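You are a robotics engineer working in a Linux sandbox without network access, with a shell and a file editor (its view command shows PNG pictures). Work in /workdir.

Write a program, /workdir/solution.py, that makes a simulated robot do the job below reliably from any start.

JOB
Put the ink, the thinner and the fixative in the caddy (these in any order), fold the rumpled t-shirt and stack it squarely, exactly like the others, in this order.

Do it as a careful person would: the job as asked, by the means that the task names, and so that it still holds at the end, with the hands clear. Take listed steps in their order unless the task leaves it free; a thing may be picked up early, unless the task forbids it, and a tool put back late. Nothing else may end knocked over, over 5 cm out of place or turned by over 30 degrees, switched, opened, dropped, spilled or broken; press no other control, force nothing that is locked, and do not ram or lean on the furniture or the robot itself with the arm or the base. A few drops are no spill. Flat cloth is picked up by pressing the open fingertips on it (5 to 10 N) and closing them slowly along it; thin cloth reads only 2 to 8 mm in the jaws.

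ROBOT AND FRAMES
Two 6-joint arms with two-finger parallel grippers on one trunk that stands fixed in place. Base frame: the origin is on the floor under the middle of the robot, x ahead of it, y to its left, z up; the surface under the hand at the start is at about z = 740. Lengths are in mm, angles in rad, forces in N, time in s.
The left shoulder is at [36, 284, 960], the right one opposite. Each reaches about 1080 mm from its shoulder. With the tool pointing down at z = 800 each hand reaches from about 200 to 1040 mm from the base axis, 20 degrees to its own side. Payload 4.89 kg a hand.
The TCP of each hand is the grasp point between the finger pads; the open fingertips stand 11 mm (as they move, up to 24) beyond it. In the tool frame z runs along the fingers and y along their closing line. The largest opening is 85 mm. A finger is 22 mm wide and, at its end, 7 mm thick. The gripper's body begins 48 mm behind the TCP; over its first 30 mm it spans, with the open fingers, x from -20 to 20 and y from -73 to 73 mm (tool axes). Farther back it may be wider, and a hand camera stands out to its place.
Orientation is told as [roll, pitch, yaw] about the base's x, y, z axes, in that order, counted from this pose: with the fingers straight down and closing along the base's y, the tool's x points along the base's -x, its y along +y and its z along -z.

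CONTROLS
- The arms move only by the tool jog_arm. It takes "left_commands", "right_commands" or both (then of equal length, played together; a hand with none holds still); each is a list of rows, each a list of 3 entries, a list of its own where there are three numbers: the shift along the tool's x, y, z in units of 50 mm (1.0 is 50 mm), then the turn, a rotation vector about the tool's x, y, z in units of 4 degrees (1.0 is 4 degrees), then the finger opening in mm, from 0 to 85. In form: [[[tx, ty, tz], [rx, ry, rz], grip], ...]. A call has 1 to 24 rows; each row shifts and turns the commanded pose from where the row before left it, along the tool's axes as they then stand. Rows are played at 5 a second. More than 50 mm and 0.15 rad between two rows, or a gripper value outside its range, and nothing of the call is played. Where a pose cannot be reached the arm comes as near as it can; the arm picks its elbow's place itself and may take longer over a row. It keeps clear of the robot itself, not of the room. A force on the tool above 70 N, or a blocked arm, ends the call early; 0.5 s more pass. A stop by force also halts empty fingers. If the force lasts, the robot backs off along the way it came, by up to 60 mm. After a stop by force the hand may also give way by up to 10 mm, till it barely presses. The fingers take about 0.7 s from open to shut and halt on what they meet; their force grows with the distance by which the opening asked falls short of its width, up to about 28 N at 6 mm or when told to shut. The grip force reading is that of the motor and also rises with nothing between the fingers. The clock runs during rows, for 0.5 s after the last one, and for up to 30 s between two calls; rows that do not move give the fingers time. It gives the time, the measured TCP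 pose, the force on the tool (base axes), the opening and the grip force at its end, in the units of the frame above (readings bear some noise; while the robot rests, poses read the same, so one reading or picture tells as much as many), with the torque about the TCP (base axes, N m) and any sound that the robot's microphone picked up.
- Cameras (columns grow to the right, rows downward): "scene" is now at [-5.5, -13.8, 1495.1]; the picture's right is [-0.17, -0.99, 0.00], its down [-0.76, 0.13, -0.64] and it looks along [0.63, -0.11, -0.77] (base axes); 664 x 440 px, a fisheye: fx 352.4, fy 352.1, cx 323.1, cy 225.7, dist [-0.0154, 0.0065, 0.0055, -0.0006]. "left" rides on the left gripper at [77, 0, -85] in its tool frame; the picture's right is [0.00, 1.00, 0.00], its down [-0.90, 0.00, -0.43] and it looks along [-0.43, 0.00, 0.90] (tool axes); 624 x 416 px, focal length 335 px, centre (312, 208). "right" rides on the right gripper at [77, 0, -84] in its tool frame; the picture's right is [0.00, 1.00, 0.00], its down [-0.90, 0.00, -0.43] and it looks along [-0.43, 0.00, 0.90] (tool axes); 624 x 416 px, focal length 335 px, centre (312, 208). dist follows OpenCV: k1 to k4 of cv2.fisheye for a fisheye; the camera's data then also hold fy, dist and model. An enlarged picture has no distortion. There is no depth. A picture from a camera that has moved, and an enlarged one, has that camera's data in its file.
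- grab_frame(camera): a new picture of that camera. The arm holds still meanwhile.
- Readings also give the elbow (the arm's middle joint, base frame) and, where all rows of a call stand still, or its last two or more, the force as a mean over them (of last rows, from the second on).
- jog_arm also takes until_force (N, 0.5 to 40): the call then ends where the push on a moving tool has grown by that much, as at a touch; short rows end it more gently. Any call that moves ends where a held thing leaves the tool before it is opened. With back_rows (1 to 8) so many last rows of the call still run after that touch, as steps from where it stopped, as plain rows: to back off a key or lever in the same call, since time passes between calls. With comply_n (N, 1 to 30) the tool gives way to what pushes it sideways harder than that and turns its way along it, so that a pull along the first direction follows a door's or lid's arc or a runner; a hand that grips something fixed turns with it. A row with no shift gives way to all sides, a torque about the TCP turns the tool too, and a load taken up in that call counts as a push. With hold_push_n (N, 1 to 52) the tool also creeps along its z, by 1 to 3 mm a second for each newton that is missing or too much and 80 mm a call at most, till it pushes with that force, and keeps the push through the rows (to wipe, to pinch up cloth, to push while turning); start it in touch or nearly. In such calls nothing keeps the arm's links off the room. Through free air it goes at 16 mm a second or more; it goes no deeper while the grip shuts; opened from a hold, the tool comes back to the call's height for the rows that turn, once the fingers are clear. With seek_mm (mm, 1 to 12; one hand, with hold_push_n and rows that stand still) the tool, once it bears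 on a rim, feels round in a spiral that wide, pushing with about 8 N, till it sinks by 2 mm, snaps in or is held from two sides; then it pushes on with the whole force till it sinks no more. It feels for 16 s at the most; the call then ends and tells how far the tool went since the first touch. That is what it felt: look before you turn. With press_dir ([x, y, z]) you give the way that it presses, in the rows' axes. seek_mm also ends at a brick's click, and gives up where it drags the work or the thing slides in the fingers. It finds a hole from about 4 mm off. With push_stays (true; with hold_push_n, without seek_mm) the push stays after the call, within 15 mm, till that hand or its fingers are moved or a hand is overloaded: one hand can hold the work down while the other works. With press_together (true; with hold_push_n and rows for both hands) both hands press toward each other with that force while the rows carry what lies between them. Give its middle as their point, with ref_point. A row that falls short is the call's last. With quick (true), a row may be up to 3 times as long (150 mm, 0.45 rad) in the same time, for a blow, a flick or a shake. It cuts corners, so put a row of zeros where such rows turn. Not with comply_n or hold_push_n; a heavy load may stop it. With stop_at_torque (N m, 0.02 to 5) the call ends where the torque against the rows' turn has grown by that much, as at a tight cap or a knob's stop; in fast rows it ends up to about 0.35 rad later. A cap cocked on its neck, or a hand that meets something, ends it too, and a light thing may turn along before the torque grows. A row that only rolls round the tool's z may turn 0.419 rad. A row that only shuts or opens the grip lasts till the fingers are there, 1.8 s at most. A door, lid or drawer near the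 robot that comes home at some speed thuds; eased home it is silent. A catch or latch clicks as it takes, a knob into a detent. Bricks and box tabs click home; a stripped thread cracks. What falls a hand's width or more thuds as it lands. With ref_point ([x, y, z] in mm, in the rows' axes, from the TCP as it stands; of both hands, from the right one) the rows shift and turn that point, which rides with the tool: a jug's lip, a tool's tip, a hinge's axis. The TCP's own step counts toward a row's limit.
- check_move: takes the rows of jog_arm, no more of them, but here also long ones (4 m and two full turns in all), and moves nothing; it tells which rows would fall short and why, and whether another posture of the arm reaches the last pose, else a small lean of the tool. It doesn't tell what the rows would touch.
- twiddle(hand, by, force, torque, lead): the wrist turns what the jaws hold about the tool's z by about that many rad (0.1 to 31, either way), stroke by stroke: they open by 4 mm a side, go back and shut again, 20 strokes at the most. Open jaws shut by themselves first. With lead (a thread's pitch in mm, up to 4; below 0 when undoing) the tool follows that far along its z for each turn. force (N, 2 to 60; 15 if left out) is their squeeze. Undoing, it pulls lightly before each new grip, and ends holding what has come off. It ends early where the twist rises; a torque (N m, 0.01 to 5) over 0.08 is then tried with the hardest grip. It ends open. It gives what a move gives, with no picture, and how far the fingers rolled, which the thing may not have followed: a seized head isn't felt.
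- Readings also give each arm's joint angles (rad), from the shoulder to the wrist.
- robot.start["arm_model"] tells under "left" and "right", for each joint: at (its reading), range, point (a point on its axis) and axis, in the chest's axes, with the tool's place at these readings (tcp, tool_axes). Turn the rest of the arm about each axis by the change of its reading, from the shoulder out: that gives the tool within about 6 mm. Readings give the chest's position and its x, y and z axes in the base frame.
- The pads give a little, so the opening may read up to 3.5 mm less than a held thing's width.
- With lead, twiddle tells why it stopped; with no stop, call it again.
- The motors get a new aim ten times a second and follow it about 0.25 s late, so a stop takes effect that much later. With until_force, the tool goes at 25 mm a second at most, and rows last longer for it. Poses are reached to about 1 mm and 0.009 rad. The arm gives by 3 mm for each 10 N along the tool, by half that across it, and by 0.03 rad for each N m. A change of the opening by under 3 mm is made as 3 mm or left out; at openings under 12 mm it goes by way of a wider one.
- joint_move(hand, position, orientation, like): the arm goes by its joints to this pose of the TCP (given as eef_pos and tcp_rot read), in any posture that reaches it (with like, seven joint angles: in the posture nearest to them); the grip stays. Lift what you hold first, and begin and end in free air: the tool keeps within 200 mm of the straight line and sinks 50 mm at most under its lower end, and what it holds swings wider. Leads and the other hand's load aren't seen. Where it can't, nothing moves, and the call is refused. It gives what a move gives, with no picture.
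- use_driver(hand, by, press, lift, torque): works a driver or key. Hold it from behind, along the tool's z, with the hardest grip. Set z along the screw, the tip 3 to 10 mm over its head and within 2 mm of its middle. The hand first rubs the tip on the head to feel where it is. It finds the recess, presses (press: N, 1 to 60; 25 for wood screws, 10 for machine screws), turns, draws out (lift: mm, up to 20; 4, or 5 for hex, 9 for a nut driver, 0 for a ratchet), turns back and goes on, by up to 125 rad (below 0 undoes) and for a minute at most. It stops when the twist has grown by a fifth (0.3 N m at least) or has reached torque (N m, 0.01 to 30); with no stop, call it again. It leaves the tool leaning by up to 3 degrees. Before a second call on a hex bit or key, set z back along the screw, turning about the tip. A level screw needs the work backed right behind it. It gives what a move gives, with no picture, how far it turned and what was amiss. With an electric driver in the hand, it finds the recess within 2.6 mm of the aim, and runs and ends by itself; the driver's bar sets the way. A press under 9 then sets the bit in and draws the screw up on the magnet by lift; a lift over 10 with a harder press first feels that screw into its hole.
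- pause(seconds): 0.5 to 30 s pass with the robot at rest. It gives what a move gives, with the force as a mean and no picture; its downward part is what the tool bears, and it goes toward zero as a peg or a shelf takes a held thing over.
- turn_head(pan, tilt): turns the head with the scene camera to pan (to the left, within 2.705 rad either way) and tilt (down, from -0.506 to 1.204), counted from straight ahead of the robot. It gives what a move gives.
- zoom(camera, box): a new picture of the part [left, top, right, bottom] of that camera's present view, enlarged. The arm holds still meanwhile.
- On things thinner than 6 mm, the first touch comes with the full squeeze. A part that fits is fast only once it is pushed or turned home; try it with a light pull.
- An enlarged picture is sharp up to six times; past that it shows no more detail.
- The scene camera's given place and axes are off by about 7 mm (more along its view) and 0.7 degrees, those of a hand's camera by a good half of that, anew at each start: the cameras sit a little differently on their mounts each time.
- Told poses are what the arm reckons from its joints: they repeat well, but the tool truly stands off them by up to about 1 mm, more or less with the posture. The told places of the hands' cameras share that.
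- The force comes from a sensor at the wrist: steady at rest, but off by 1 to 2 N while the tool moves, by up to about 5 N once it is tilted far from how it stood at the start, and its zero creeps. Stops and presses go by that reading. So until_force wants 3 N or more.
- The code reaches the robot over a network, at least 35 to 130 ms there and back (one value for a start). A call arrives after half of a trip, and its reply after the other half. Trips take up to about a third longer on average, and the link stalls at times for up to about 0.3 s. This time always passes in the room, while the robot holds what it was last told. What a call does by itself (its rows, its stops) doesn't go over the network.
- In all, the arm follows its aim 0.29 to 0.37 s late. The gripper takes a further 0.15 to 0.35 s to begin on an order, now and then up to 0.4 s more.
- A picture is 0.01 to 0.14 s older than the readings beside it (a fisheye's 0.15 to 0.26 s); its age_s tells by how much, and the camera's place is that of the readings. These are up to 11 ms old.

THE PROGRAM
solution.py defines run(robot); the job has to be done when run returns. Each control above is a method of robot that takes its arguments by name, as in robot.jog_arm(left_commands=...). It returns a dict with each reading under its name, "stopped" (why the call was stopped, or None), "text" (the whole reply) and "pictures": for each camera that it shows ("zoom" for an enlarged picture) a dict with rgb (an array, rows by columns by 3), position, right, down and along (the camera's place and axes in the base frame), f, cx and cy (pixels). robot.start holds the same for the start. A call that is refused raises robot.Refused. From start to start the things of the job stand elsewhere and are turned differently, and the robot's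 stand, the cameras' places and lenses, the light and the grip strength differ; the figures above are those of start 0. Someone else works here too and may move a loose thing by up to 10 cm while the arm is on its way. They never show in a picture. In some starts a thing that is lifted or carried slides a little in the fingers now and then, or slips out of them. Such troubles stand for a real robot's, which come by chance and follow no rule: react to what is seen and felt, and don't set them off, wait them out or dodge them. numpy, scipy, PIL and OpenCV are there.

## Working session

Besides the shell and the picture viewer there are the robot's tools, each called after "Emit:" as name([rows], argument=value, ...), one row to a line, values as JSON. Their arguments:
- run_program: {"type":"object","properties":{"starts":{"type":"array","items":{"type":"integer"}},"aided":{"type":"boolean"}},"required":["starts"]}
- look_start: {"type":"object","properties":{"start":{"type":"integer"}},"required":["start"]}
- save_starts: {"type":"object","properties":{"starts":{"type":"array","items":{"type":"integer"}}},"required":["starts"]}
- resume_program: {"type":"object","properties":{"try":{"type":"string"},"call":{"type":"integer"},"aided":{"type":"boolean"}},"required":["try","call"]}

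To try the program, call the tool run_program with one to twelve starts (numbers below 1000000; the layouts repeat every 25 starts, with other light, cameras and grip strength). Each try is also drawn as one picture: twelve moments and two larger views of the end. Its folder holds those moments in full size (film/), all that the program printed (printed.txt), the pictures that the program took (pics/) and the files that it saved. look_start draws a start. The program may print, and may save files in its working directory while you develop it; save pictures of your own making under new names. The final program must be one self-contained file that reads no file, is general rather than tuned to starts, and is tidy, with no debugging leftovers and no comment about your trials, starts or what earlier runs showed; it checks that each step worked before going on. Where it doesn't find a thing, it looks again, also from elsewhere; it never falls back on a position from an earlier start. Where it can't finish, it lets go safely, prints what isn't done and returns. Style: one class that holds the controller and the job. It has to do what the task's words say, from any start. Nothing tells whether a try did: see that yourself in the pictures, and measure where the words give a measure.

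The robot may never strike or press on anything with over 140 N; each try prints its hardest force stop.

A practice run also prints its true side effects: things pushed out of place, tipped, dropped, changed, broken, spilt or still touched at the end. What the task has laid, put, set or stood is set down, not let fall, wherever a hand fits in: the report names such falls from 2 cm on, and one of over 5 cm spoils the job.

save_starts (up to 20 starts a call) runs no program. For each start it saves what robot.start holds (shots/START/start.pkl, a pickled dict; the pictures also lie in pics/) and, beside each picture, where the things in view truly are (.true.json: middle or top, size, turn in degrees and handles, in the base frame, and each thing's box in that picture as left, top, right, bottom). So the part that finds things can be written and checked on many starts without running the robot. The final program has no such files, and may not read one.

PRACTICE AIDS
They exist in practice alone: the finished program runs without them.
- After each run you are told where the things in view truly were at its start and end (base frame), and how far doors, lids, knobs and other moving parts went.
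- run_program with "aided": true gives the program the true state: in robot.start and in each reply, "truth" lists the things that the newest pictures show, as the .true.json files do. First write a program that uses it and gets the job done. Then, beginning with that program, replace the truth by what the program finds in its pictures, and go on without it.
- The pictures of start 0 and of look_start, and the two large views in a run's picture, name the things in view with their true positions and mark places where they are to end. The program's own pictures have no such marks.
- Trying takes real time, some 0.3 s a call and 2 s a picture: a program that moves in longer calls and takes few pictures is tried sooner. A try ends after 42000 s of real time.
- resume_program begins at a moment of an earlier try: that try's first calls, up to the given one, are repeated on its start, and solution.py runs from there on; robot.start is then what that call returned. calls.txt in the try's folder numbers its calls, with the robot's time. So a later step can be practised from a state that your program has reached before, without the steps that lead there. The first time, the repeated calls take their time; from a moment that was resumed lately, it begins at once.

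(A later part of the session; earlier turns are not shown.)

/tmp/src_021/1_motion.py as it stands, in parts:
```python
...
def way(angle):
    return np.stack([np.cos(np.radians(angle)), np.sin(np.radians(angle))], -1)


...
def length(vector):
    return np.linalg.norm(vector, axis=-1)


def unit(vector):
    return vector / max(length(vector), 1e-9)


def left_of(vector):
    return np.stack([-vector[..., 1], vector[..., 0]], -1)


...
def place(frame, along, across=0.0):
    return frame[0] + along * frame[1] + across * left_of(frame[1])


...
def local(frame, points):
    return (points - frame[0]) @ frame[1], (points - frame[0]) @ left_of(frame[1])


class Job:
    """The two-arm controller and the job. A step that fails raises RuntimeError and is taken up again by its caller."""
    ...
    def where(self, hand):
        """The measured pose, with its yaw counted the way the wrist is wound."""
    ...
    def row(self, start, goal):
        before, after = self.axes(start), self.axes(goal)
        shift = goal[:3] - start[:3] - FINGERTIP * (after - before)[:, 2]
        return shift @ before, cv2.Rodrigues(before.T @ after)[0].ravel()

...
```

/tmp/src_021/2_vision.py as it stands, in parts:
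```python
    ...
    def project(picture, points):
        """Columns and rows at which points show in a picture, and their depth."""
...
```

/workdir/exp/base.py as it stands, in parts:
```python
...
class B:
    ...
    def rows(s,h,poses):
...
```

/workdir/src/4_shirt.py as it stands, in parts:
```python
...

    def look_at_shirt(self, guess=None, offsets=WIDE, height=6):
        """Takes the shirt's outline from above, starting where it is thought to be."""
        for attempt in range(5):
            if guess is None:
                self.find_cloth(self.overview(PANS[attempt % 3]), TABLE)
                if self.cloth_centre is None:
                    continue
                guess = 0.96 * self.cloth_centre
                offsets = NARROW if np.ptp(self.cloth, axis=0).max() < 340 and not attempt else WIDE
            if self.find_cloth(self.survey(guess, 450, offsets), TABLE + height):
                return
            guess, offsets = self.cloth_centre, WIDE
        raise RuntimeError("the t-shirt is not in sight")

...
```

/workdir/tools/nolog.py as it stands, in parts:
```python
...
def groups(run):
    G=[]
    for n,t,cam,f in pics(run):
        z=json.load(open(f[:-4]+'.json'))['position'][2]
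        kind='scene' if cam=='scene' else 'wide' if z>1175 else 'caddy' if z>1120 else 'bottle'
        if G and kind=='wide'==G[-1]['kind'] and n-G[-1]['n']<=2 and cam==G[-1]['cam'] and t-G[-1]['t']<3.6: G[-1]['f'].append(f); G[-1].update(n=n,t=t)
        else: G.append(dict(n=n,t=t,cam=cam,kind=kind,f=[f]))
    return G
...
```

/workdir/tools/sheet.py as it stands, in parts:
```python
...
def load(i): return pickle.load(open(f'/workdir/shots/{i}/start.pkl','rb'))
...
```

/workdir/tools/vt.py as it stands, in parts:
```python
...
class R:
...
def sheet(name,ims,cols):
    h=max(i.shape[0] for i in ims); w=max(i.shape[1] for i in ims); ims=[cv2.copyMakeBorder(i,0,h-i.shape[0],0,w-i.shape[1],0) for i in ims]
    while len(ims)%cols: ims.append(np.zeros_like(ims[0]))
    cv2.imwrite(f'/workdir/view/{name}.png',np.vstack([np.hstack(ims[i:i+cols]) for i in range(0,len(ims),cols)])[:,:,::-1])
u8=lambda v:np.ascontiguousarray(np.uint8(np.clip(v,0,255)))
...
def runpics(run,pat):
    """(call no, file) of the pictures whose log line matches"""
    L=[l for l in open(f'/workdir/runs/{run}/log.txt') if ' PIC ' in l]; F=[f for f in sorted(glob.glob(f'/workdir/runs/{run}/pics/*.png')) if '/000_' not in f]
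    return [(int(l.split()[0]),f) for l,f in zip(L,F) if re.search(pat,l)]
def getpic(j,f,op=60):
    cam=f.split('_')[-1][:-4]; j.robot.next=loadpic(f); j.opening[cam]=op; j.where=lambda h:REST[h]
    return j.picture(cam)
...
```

View /workdir/view/a.png

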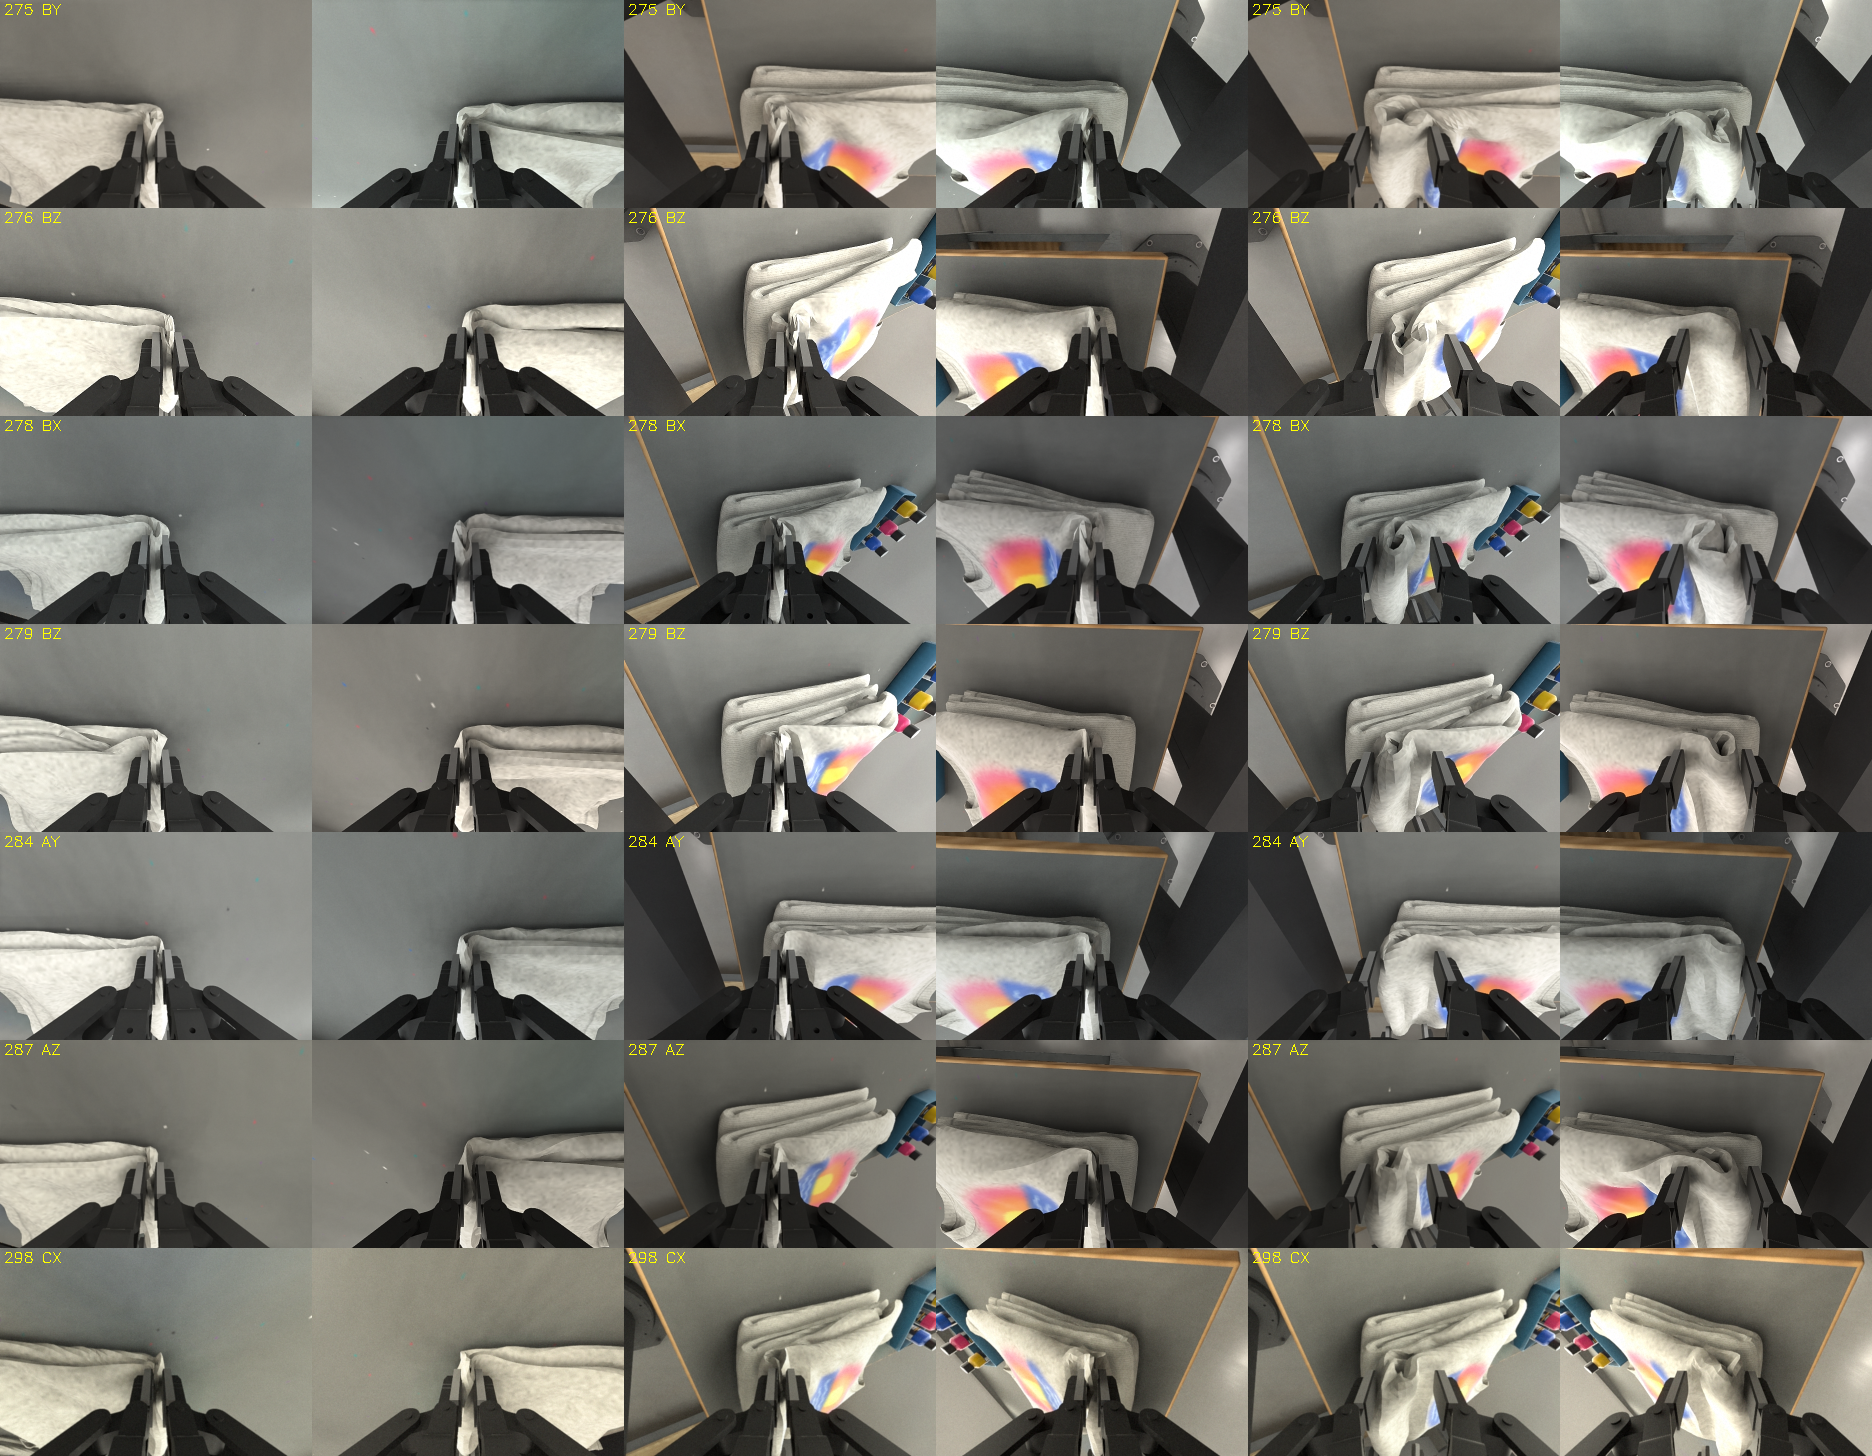

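View /workdir/runs/021_start278/film.png

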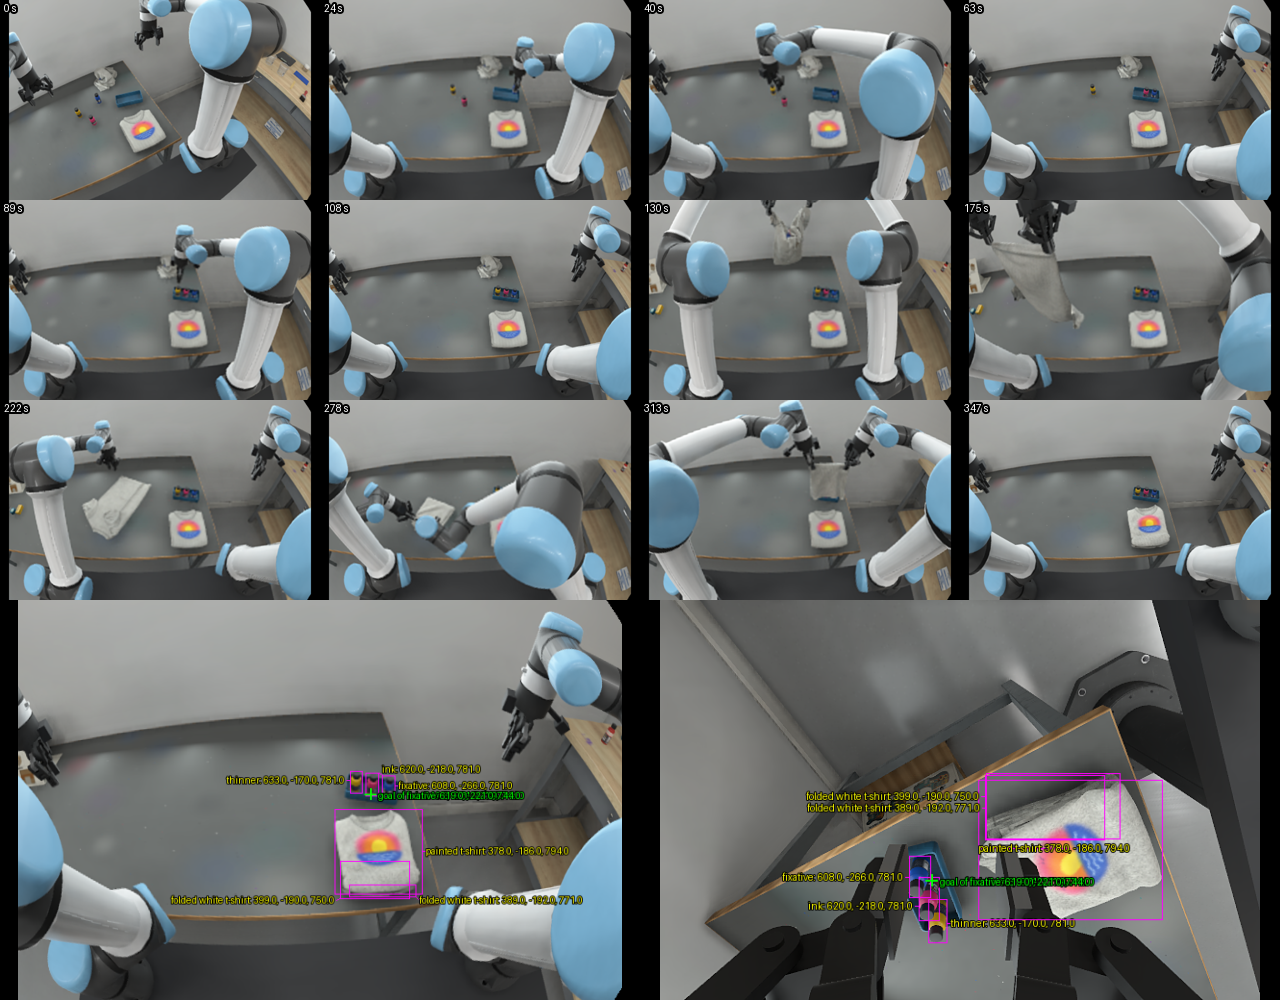

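```bash
cd /workdir; cat tools/story.py; cat tools/heights.py; for s in 277 286 296 298; do echo == $s; grep -E "^   (room|demand|fold_place|pull_taut|packet|end_corners)" runs/021_start$s/log.txt | sed 's/array//g; s/\.,/,/g; s/  */ /g' | cut -c1-230 | tail -n +4; done
```

```text
"""story.py RUN OUT [from_t] [cols] [scale]: every look at the shirt"""
import sys; exec(open('/workdir/tools/nolog.py').read())
run,out=sys.argv[1:3]; t0=float(sys.argv[3]) if len(sys.argv)>3 else 0; j,G,k=setup2(run); ims=[]
for g in G[k+1:]:
    if g['t']<t0 or g['kind'] not in('wide','scene'): continue
    P=[getpic(j,f) for f in g['f']]; ok=j.find_cloth(P,746); v=j.top_view(P,746)[0]; im=u8(v*200/np.percentile(v[v.max(2)>0],96))
    for b in j.boxes.values(): poly(im,boxpts(b),(255,128,0))
    tag='%d %ds %s'%(g['n'],g['t'],g['kind'][0])
    if j.cloth_centre is not None:
        poly(im,j.outline,(0,255,0)); hem=j.find_hem(None)
        try: fr=hem and j.flat_frame(hem)
        except RuntimeError: fr=None
        if hem: poly(im,hem,(255,0,0),False)
        tag+=' %s%s%s p%d'%('' if ok else '?','H' if hem else '','F' if fr else '',j.face_up)
    ims.append(crop(im,230,1200,-350,720,float(sys.argv[5]) if len(sys.argv)>5 else .62,tag))
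sheet(out,ims,int(sys.argv[4]) if len(sys.argv)>4 else 6)
"""heights.py PRE OUT starts : top view + stereo height of the final stack"""
import sys; exec(open('/workdir/tools/vt.py').read())
def sweep(j,P,fr,a,b,zs):
    Q=place(fr,a[:,None,None],b[None,:,None]); best=np.full(Q.shape[:2],-2.); H=np.zeros(Q.shape[:2]); G=[np.log(np.float32(p['rgb']).mean(2)+10) for p in P]; G=[cv2.GaussianBlur(g,(0,0),.6)-cv2.GaussianBlur(g,(0,0),3) for g in G]; G=[g/np.sqrt(cv2.GaussianBlur(g*g,(0,0),3)+1e-5) for g in G]; S=[]
    for z in zs:
        I=[]
        for p,g in zip(P,G):
            c,r,_=j.project(p,np.dstack([Q,np.full(Q.shape[:2],z)])); I.append(cv2.remap(g,c,r,cv2.INTER_LINEAR))
        B=lambda x:cv2.GaussianBlur(x,(0,0),7); S.append(B(I[0]*I[1])/np.sqrt(B(I[0]**2)*B(I[1]**2)+1e-6))
    S=np.array(S); return zs[S.argmax(0)],S.max(0)
if __name__=='__main__':
  pre,out=sys.argv[1:3]; ims=[]
  for st in sys.argv[3:]:
    run=f'{pre}_start{st}'; L=looks(run,'pile'); P=[loadpic(f) for f in L[-1][1]]; j,_=setup(run); fr=j.pile[0]; s=1.; a=np.arange(150,-160,-s); b=np.arange(135,-135,-s)
    H,S=sweep(j,P,fr,a,b,np.arange(736,840,1.)); H=ndimage.median_filter(H,9)
    Q=place(fr,a[:,None,None],b[None,:,None]); c,r,_=j.project(P[0],np.dstack([Q,np.full(Q.shape[:2],800)])); im=u8(cv2.remap(np.float32(P[0]['rgb']),c,r,cv2.INTER_CUBIC))
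    hm=u8(cv2.applyColorMap(u8((H-775)*255/50),cv2.COLORMAP_TURBO)[:,:,::-1]*(S>.2)[...,None]); h=j.pile[1]
    for x in (im,hm): cv2.rectangle(x,(int((135-h[1])/s),int((150-h[0])/s)),(int((135+h[1])/s),int((150+h[0])/s)),(0,255,0),1)
    cv2.putText(im,st,(3,14),0,.5,(255,255,0)); ims+=[im,hm]; print(st,np.median(H[::15,105:165],axis=1).astype(int)[1:]-700)
  sheet(out,ims,6)
== 277
 fold_place (([620, 252.]), ([ 0.9, -0.3]))
 room 42 {'right': (([ 873, -211, 740, -0, -0, 86, 0.]), ([903, -44, 748, -0, -0, 86, 0.]))}
 room 26 {'left': (([901, -48, 740, 0, 0, -47, 0.]), ([1048, 384, 747, 0, 0, -60, 0.])), 'right': (([ 917, -352, 740, 0, 0, -87, 0.]), ([ 976, -20, 747, 0, 0, -100, 0.]))}
 pull_taut 478.8856272015804
 room 47 {'left': (([ 776, 385, 740, 0, 0, -102, 0.]), ([1061, 246, 747, 0, 0, -110, 0.])), 'right': (([717, 100, 740, 0, 0, 78, 0.]), ([961, -27, 747, 0, 0, 70, 0.]))}
 pull_taut 302.2542344346134
 room 50 {'left': (([907, -4, 740, -0, -0, -22, 0.]), ([944, 87, 763, -13, -32, -22, 0.]))}
 room 32 {'left': (([697, 13, 740, -0, -0, -22, 0.]), ([762, 214, 763, -11, -33, -22, 0.]))}
 room 43 {'left': (([1025, 254, 740, 0, 0, -17, 0.]), ([992, 172, 763, 13, 32, -17, 0.]))}
 room 49 {'left': (([812, 374, 740, 0, 0, -22, 0.]), ([764, 237, 763, 12, 33, -22, 0.]))}
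 demand the strip is not as wide as the pile 14 24
 demand the sides aren't folded straight 104 121.0
 demand the collar is off the middle 8 22
 room 60 {'left': (([ 695, 184, 762, 0, 0, -111, 0.]), ([ 639, 163, 762, 0, 0, -111, 0.])), 'right': (([934, 93, 762, 0, 0, 34, 0.]), ([877, 73, 762, 0, 0, 34, 0.]))}
 demand the strip is not as wide as the pile 25 24
 demand the sides aren't folded straight 111 121.0
 demand the collar is off the middle 14 22
 end_corners [[417.2 60.7] [402.3 -75.5]]
 room 37 {'left': (([1019, 142, 740, -11, -19, -65, 0.]), ([691, 283, 773, 10, -28, -52, 0.])), 'right': (([951, 23, 740, 11, 19, 60, 0.]), ([650, 152, 773, 23, 14, 73, 0.]))}
 demand the packet is not as long as the pile 8 22
 demand the hem isn't folded straight 114 118.0
 packet 232.08690845508985 [([-112.7, 87.1]), ([-109.8, 101.6]), ([-107.3, 105.9])]
 end_corners [[192.1 81.1] [210.3 -80.8]]
 room 49 {'left': (([ 823, 249, 740, -7, -17, -113, 0.]), ([ 519, 140, 808, -12, -13, -132, 0.])), 'right': (([760, 101, 740, 7, 17, 67, 0.]), ([411, 20, 808, 12, 13, 48, 0.]))}
== 286
 fold_place (([340, 420.]), ([ 1. , -0.1]))
 room 56 {'left': (([783, -38, 740, 0, 0, -75, 0.]), ([ 838, 608, 747, 0, 0, -100, 0.])), 'right': (([ 839, -250, 740, 0, 0, 105, 0.]), ([766, 204, 747, 0, 0, 80, 0.]))}
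 pull_taut 475.018013694015
 room 20 {'left': (([543, 580, 740, 0, 0, -96, 0.]), ([767, 528, 747, 0, 0, -95, 0.])), 'right': (([515, 286, 740, 0, 0, 84, 0.]), ([742, 239, 747, 0, 0, 85, 0.]))}
 pull_taut 307.08136938964446
 room 49 {'left': (([672, 243, 740, -0, -0, -7, 0.]), ([684, 347, 763, -4, -35, -7, 0.]))}
 room 28 {'left': (([480, 208, 740, 0, -0, -47, 0.]), ([457, 454, 763, 3, -35, -47, 0.]))}
 room 49 {'left': (([708, 519, 740, 0, 0, -5, 0.]), ([701, 449, 763, 3, 35, -5, 0.]))}
 room 49 {'left': (([521, 611, 740, 0, 0, -5, 0.]), ([466, 403, 763, 9, 34, -5, 0.]))}
 demand the strip is not as wide as the pile 28 24
 demand the sides aren't folded straight 88 121.0
 demand the collar is off the middle 6 22
 room 38 {'left': (([418, 370, 762, 0, 0, -98, 0.]), ([314, 310, 762, 0, 0, -98, 0.])), 'right': (([671, 334, 762, 0, 0, 62, 0.]), ([567, 274, 762, 0, 0, 62, 0.]))}
 demand the strip is not as wide as the pile 21 24
 demand the sides aren't folded straight 96 121.0
 demand the collar is off the middle 26 22
 end_corners [[411.3 71. ] [379.6 -58.7]]
 room 17 {'left': (([ 735, 324, 740, -10, -10, -133, 0.]), ([ 430, 497, 769, -4, -13, -106, 0.])), 'right': (([ 644, 227, 740, 10, 10, -133, 0.]), ([ 394, 369, 769, 4, 13, -106, 0.]))}
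 demand the packet is not as long as the pile 25 22
 demand the hem isn't folded straight 99 118.0
 packet 240.93984513608078 [([-86.9, 89.6]), ([-88.4, 91.7]), ([-85.9, 88.3])]
 end_corners [[227.5 67.8] [229.2 -64. ]]
 room 31 {'left': (([ 578, 443, 740, -7, -17, -112, 0.]), ([300, -93, 808, -0, -18, -90, 0.])), 'right': (([529, 321, 740, 7, 17, 68, 0.]), ([ 300, -225, 808, 0, 18, 90, 0.]))}
== 296
 fold_place (([564, 112.]), ([ 1. , -0.1]))
 room 43 {'right': (([ 883, -239, 740, 0, -0, 90, 0.]), ([ 753, -130, 748, 0, -0, 90, 0.]))}
 room 46 {'left': (([ 754, -132, 740, 0, 0, -50, 0.]), ([984, 205, 747, 0, 0, -90, 0.])), 'right': (([ 937, -346, 740, 0, 0, -50, 0.]), ([ 984, -205, 747, 0, 0, -90, 0.]))}
 pull_taut 426.6561472376437
 room 32 {'left': (([719, 194, 740, 0, 0, -91, 0.]), ([991, 220, 747, 0, 0, -95, 0.])), 'right': (([712, -94, 740, 0, 0, 89, 0.]), ([966, -69, 747, 0, 0, 85, 0.]))}
 pull_taut 300.663523193085
 room 49 {'left': (([908, -67, 740, -0, -0, -2, 0.]), ([911, 28, 763, -1, -35, -2, 0.]))}
 room 44 {'left': (([ 709, -116, 740, 0, -0, -2, 0.]), ([664, 112, 763, 7, -34, -2, 0.]))}
 room 46 {'left': (([957, -19, 740, -0, -0, -7, 0.]), ([994, 28, 763, -22, -27, -7, 0.]))}
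 room 51 {'left': (([936, 217, 740, -0, 0, 3, 0.]), ([940, 142, 763, -2, 35, 3, 0.]))}
 room 49 {'left': (([724, 279, 740, 0, 0, 3, 0.]), ([710, 55, 763, 2, 35, 3, 0.]))}
 demand the strip is not as wide as the pile 11 24
 demand the sides aren't folded straight 101 121.0
 demand the collar is off the middle 10 22
 room 57 {'right': (([664, 135, 762, 0, 0, 92, 0.]), ([627, 149, 762, 0, 0, 92, 0.])), 'left': (([919, 146, 762, 0, 0, -88, 0.]), ([881, 160, 762, 0, 0, -88, 0.]))}
 demand the strip is not as wide as the pile 18 24
 demand the sides aren't folded straight 103 121.0
 demand the collar is off the middle 14 22
 end_corners [[403.7 76.8] [402.8 -67.4]]
 room 32 {'left': (([972, 191, 740, 2, -22, -84, 0.]), ([644, 149, 776, 37, -17, -83, 0.])), 'right': (([ 988, 47, 740, -2, 22, -119, 0.]), ([ 661, 12, 776, 32, 26, -118, 0.]))}
 demand the packet is not as long as the pile 9 22
 demand the hem isn't folded straight 109 118.0
 packet 235.5451961618235 [([-92.3, 95.8]), ([-94.8, 105.1]), ([-95.9, 98.1])]
 end_corners [[219.2 74.4] [208.9 -71.9]]
 room 60 {'left': (([783, 171, 740, 3, -18, -82, 0.]), ([ 484, 26, 808, -13, -13, -135, 0.])), 'right': (([804, 26, 740, -3, 18, 98, 0.]), ([380, -78, 808, 13, 13, 45, 0.]))}
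== 298
 fold_place (([522, 70.]), ([ 1. , -0.2]))
 room 58 {'right': (([ 819, -308, 740, 0, -0, 89, 0.]), ([ 734, -161, 748, 0, -0, 89, 0.]))}
 room 51 {'left': (([ 730, -168, 740, 0, 0, -61, 0.]), ([942, 205, 747, 0, 0, -90, 0.])), 'right': (([ 871, -420, 740, 0, 0, -61, 0.]), ([ 942, -205, 747, 0, 0, -90, 0.]))}
 pull_taut 437.44453053127074
 room 53 {'left': (([686, 190, 740, 0, 0, -91, 0.]), ([ 957, 141, 747, 0, 0, -100, 0.])), 'right': (([ 680, -103, 740, 0, 0, 89, 0.]), ([ 907, -145, 747, 0, 0, 80, 0.]))}
 pull_taut 303.03576162911895
 room 14 {'left': (([ 620, -174, 740, 0, 0, -29, 0.]), ([658, 66, 763, -5, -35, -57, 0.])), 'right': (([ 914, -147, 740, 0, 0, -9, 0.]), ([929, -50, 763, -5, -35, -37, 0.]))}
 room 49 {'left': (([920, 139, 740, 0, 0, -10, 0.]), ([906, 59, 763, 6, 34, -10, 0.]))}
 room 49 {'left': (([738, 241, 740, 0, 0, -10, 0.]), ([663, 24, 763, 11, 33, -10, 0.]))}
 demand the strip is not as wide as the pile 10 24
 demand the sides aren't folded straight 95 121.0
 demand the collar is off the middle 12 22
 room 60 {'left': (([ 613, 3, 762, 0, 0, -102, 0.]), ([ 538, -25, 762, 0, 0, -102, 0.])), 'right': (([863, -48, 762, 0, 0, 78, 0.]), ([788, -76, 762, 0, 0, 78, 0.]))}
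 demand the strip is not as wide as the pile 5 24
 demand the sides aren't folded straight 96 121.0
 demand the collar is off the middle 16 22
 end_corners [[404. 80.7] [395.8 -64.8]]
 room 33 {'left': (([ 892, 41, 740, -6, -21, -106, 0.]), ([563, 109, 773, 14, -25, -99, 0.])), 'right': (([ 853, -100, 740, 6, 21, 74, 0.]), ([541, -28, 773, 21, 18, 81, 0.]))}
 demand the packet is not as long as the pile 0 22
 demand the hem isn't folded straight 103 118.0
 packet 226.49949295793664 [([-87. , 101.3]), ([-87.3, 98.7]), ([-92.3, 93.2])]
 end_corners [[202.2 69.2] [200. -69.2]]
 room 43 {'left': (([ 696, 77, 740, -3, -18, -101, 0.]), ([ 421, -53, 808, -13, -13, -135, 0.])), 'right': (([670, -59, 740, 3, 18, 79, 0.]), ([ 323, -151, 808, 13, 13, 45, 0.]))}
```

```bash
cd /workdir; cat > tools/looks.py <<'EOF'
"""looks.py PRE OUT scale first last STARTS: every look at the shirt in the fold place's frame, with the grips that follow (dev logs)"""
import sys,re; exec(open('/workdir/tools/nolog.py').read())
def logged(run):
    F=[f for f in sorted(glob.glob(f'/workdir/runs/{run}/pics/*.png')) if '/000_' not in f]; G=[]; fp=None; prev=None
    for l in open(f'/workdir/runs/{run}/log.txt'):
        m=re.match(r'(\d+) t=([\d.]+) (\S+) PIC (\d+) (\w+)',l)
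        if m:
            if not(G and prev==m[3] and int(m[1])-G[-1]['n']<=2): G.append(dict(tag=m[3],f=[],marks=[],text=l))
            G[-1]['f'].append(F[int(m[4])-1]); G[-1].update(n=int(m[1]),t=float(m[2]),text=l if '{' in l else G[-1]['text']); prev=m[3]
        elif l.startswith('   fold_place'): v=[float(x) for x in re.findall(r'-?[\d.]+',l)]; fp=np.array(v[:2]),unit(np.array(v[2:4]))
        elif l.startswith('   room'):
            A=[[float(x) for x in a.split(',')] for a in re.findall(r'array\(\[([^\]]*)\]',l)]; g=[g for g in G if 'look_at_shirt' in g['tag']]
            if g: g[-1]['marks']+=[(np.array(a[:2]),np.array(b[:2]),a[5]) for a,b in zip(A[::2],A[1::2])]
    return G,fp
def rect(j,P,fr,a0,a1,b,z,s):
    A,B=np.arange(a1,a0,-s),np.arange(b,-b,-s); Q=place(fr,A[:,None,None],B[None,:,None]); Q=np.dstack([Q,np.full(Q.shape[:2],z)]); im=np.zeros(Q.shape,np.float32); best=np.full(Q.shape[:2],1e9)
    for p in P:
        c,r,_=j.project(p,Q); ok=cv2.remap(p['free'],c,r,cv2.INTER_NEAREST)>0; d=np.where(ok,length(Q[...,:2]-p['position'][:2]),1e9); t=d<best; im[t]=cv2.remap(np.float32(p['rgb']),c,r,cv2.INTER_CUBIC)[t]; best=np.minimum(best,d)
    return u8(im*215/np.percentile(im,95)),lambda p:(int((b-local(fr,p)[1])/s),int((a1-local(fr,p)[0])/s))
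if __name__=='__main__':
    pre,out,s,k0,k1=sys.argv[1:6]; s=float(s); rows=[]
    for st in sys.argv[6:]:
        run=f'{pre}_start{st}'; j=Job(R(load(int(st)%25))); G,fp=logged(run); row=[]
        L=[g for g in G if 'look_at_shirt/survey' in g['tag']]; i=max(i for i,g in enumerate(L) if g['tag'].startswith('flatten'))
        for g in L[max(i+int(k0),0):i+int(k1)]:
            im,px_=rect(j,[getpic(j,f) for f in g['f']],fp,-50,490,270,748,s)
            for a,b,yaw in g['marks']:
                cv2.line(im,px_(a+18*left_of(way(yaw))),px_(a-18*left_of(way(yaw))),(255,0,0),1); cv2.circle(im,px_(b),3,(0,0,255),-1)
            cv2.putText(im,'%s %d'%(st,g['t']),(3,12),0,.45,(255,255,0)); row.append(im)
        rows.append(row)
    n=max(map(len,rows))
    if n<=2: sheet(out,sum(rows,[]),int(1900/rows[0][0].shape[1])//n*n)
    else: sheet(out,sum([r+[r[0]*0]*(n-len(r)) for r in rows],[]),n)
EOF
sed -n '/def getpic/,$p' tools/vt.py | head; python3 tools/looks.py 021 a 1.7 0 6 277 286 296 298; python3 tools/looks.py 021 b 1.15 0 1 275 276 277 278 279 281 283 284 286 287 296 298
```

```text
def getpic(j,f,op=60):
    cam=f.split('_')[-1][:-4]; j.robot.next=loadpic(f); j.opening[cam]=op; j.where=lambda h:REST[h]
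    return j.picture(cam)
def setup(run):
    st=int(run.split('start')[1]); j=Job(R(load(st%25))); p=[getpic(j,runpics(run,'overview')[0][1])]; pile=j.find_pile(p,TABLE+35)
    j.boxes['pile']=pile[0],pile[1]+8,TABLE+45; j.find_table(p); j.boxes.update(j.find_caddy(p)); j.table0=j.table
    L=looks(run,'pile')
    if L:
        P=[getpic(j,f) for f in L[0][1]]; j.pile=pile=j.find_pile(P,777); j.boxes['pile']=pile[0],pile[1]+8,TABLE+45; j.find_table(P)
    C=runpics(run,'measure_caddy')[-2:]; c=C and j.find_caddy([getpic(j,f) for n,f in C])
```

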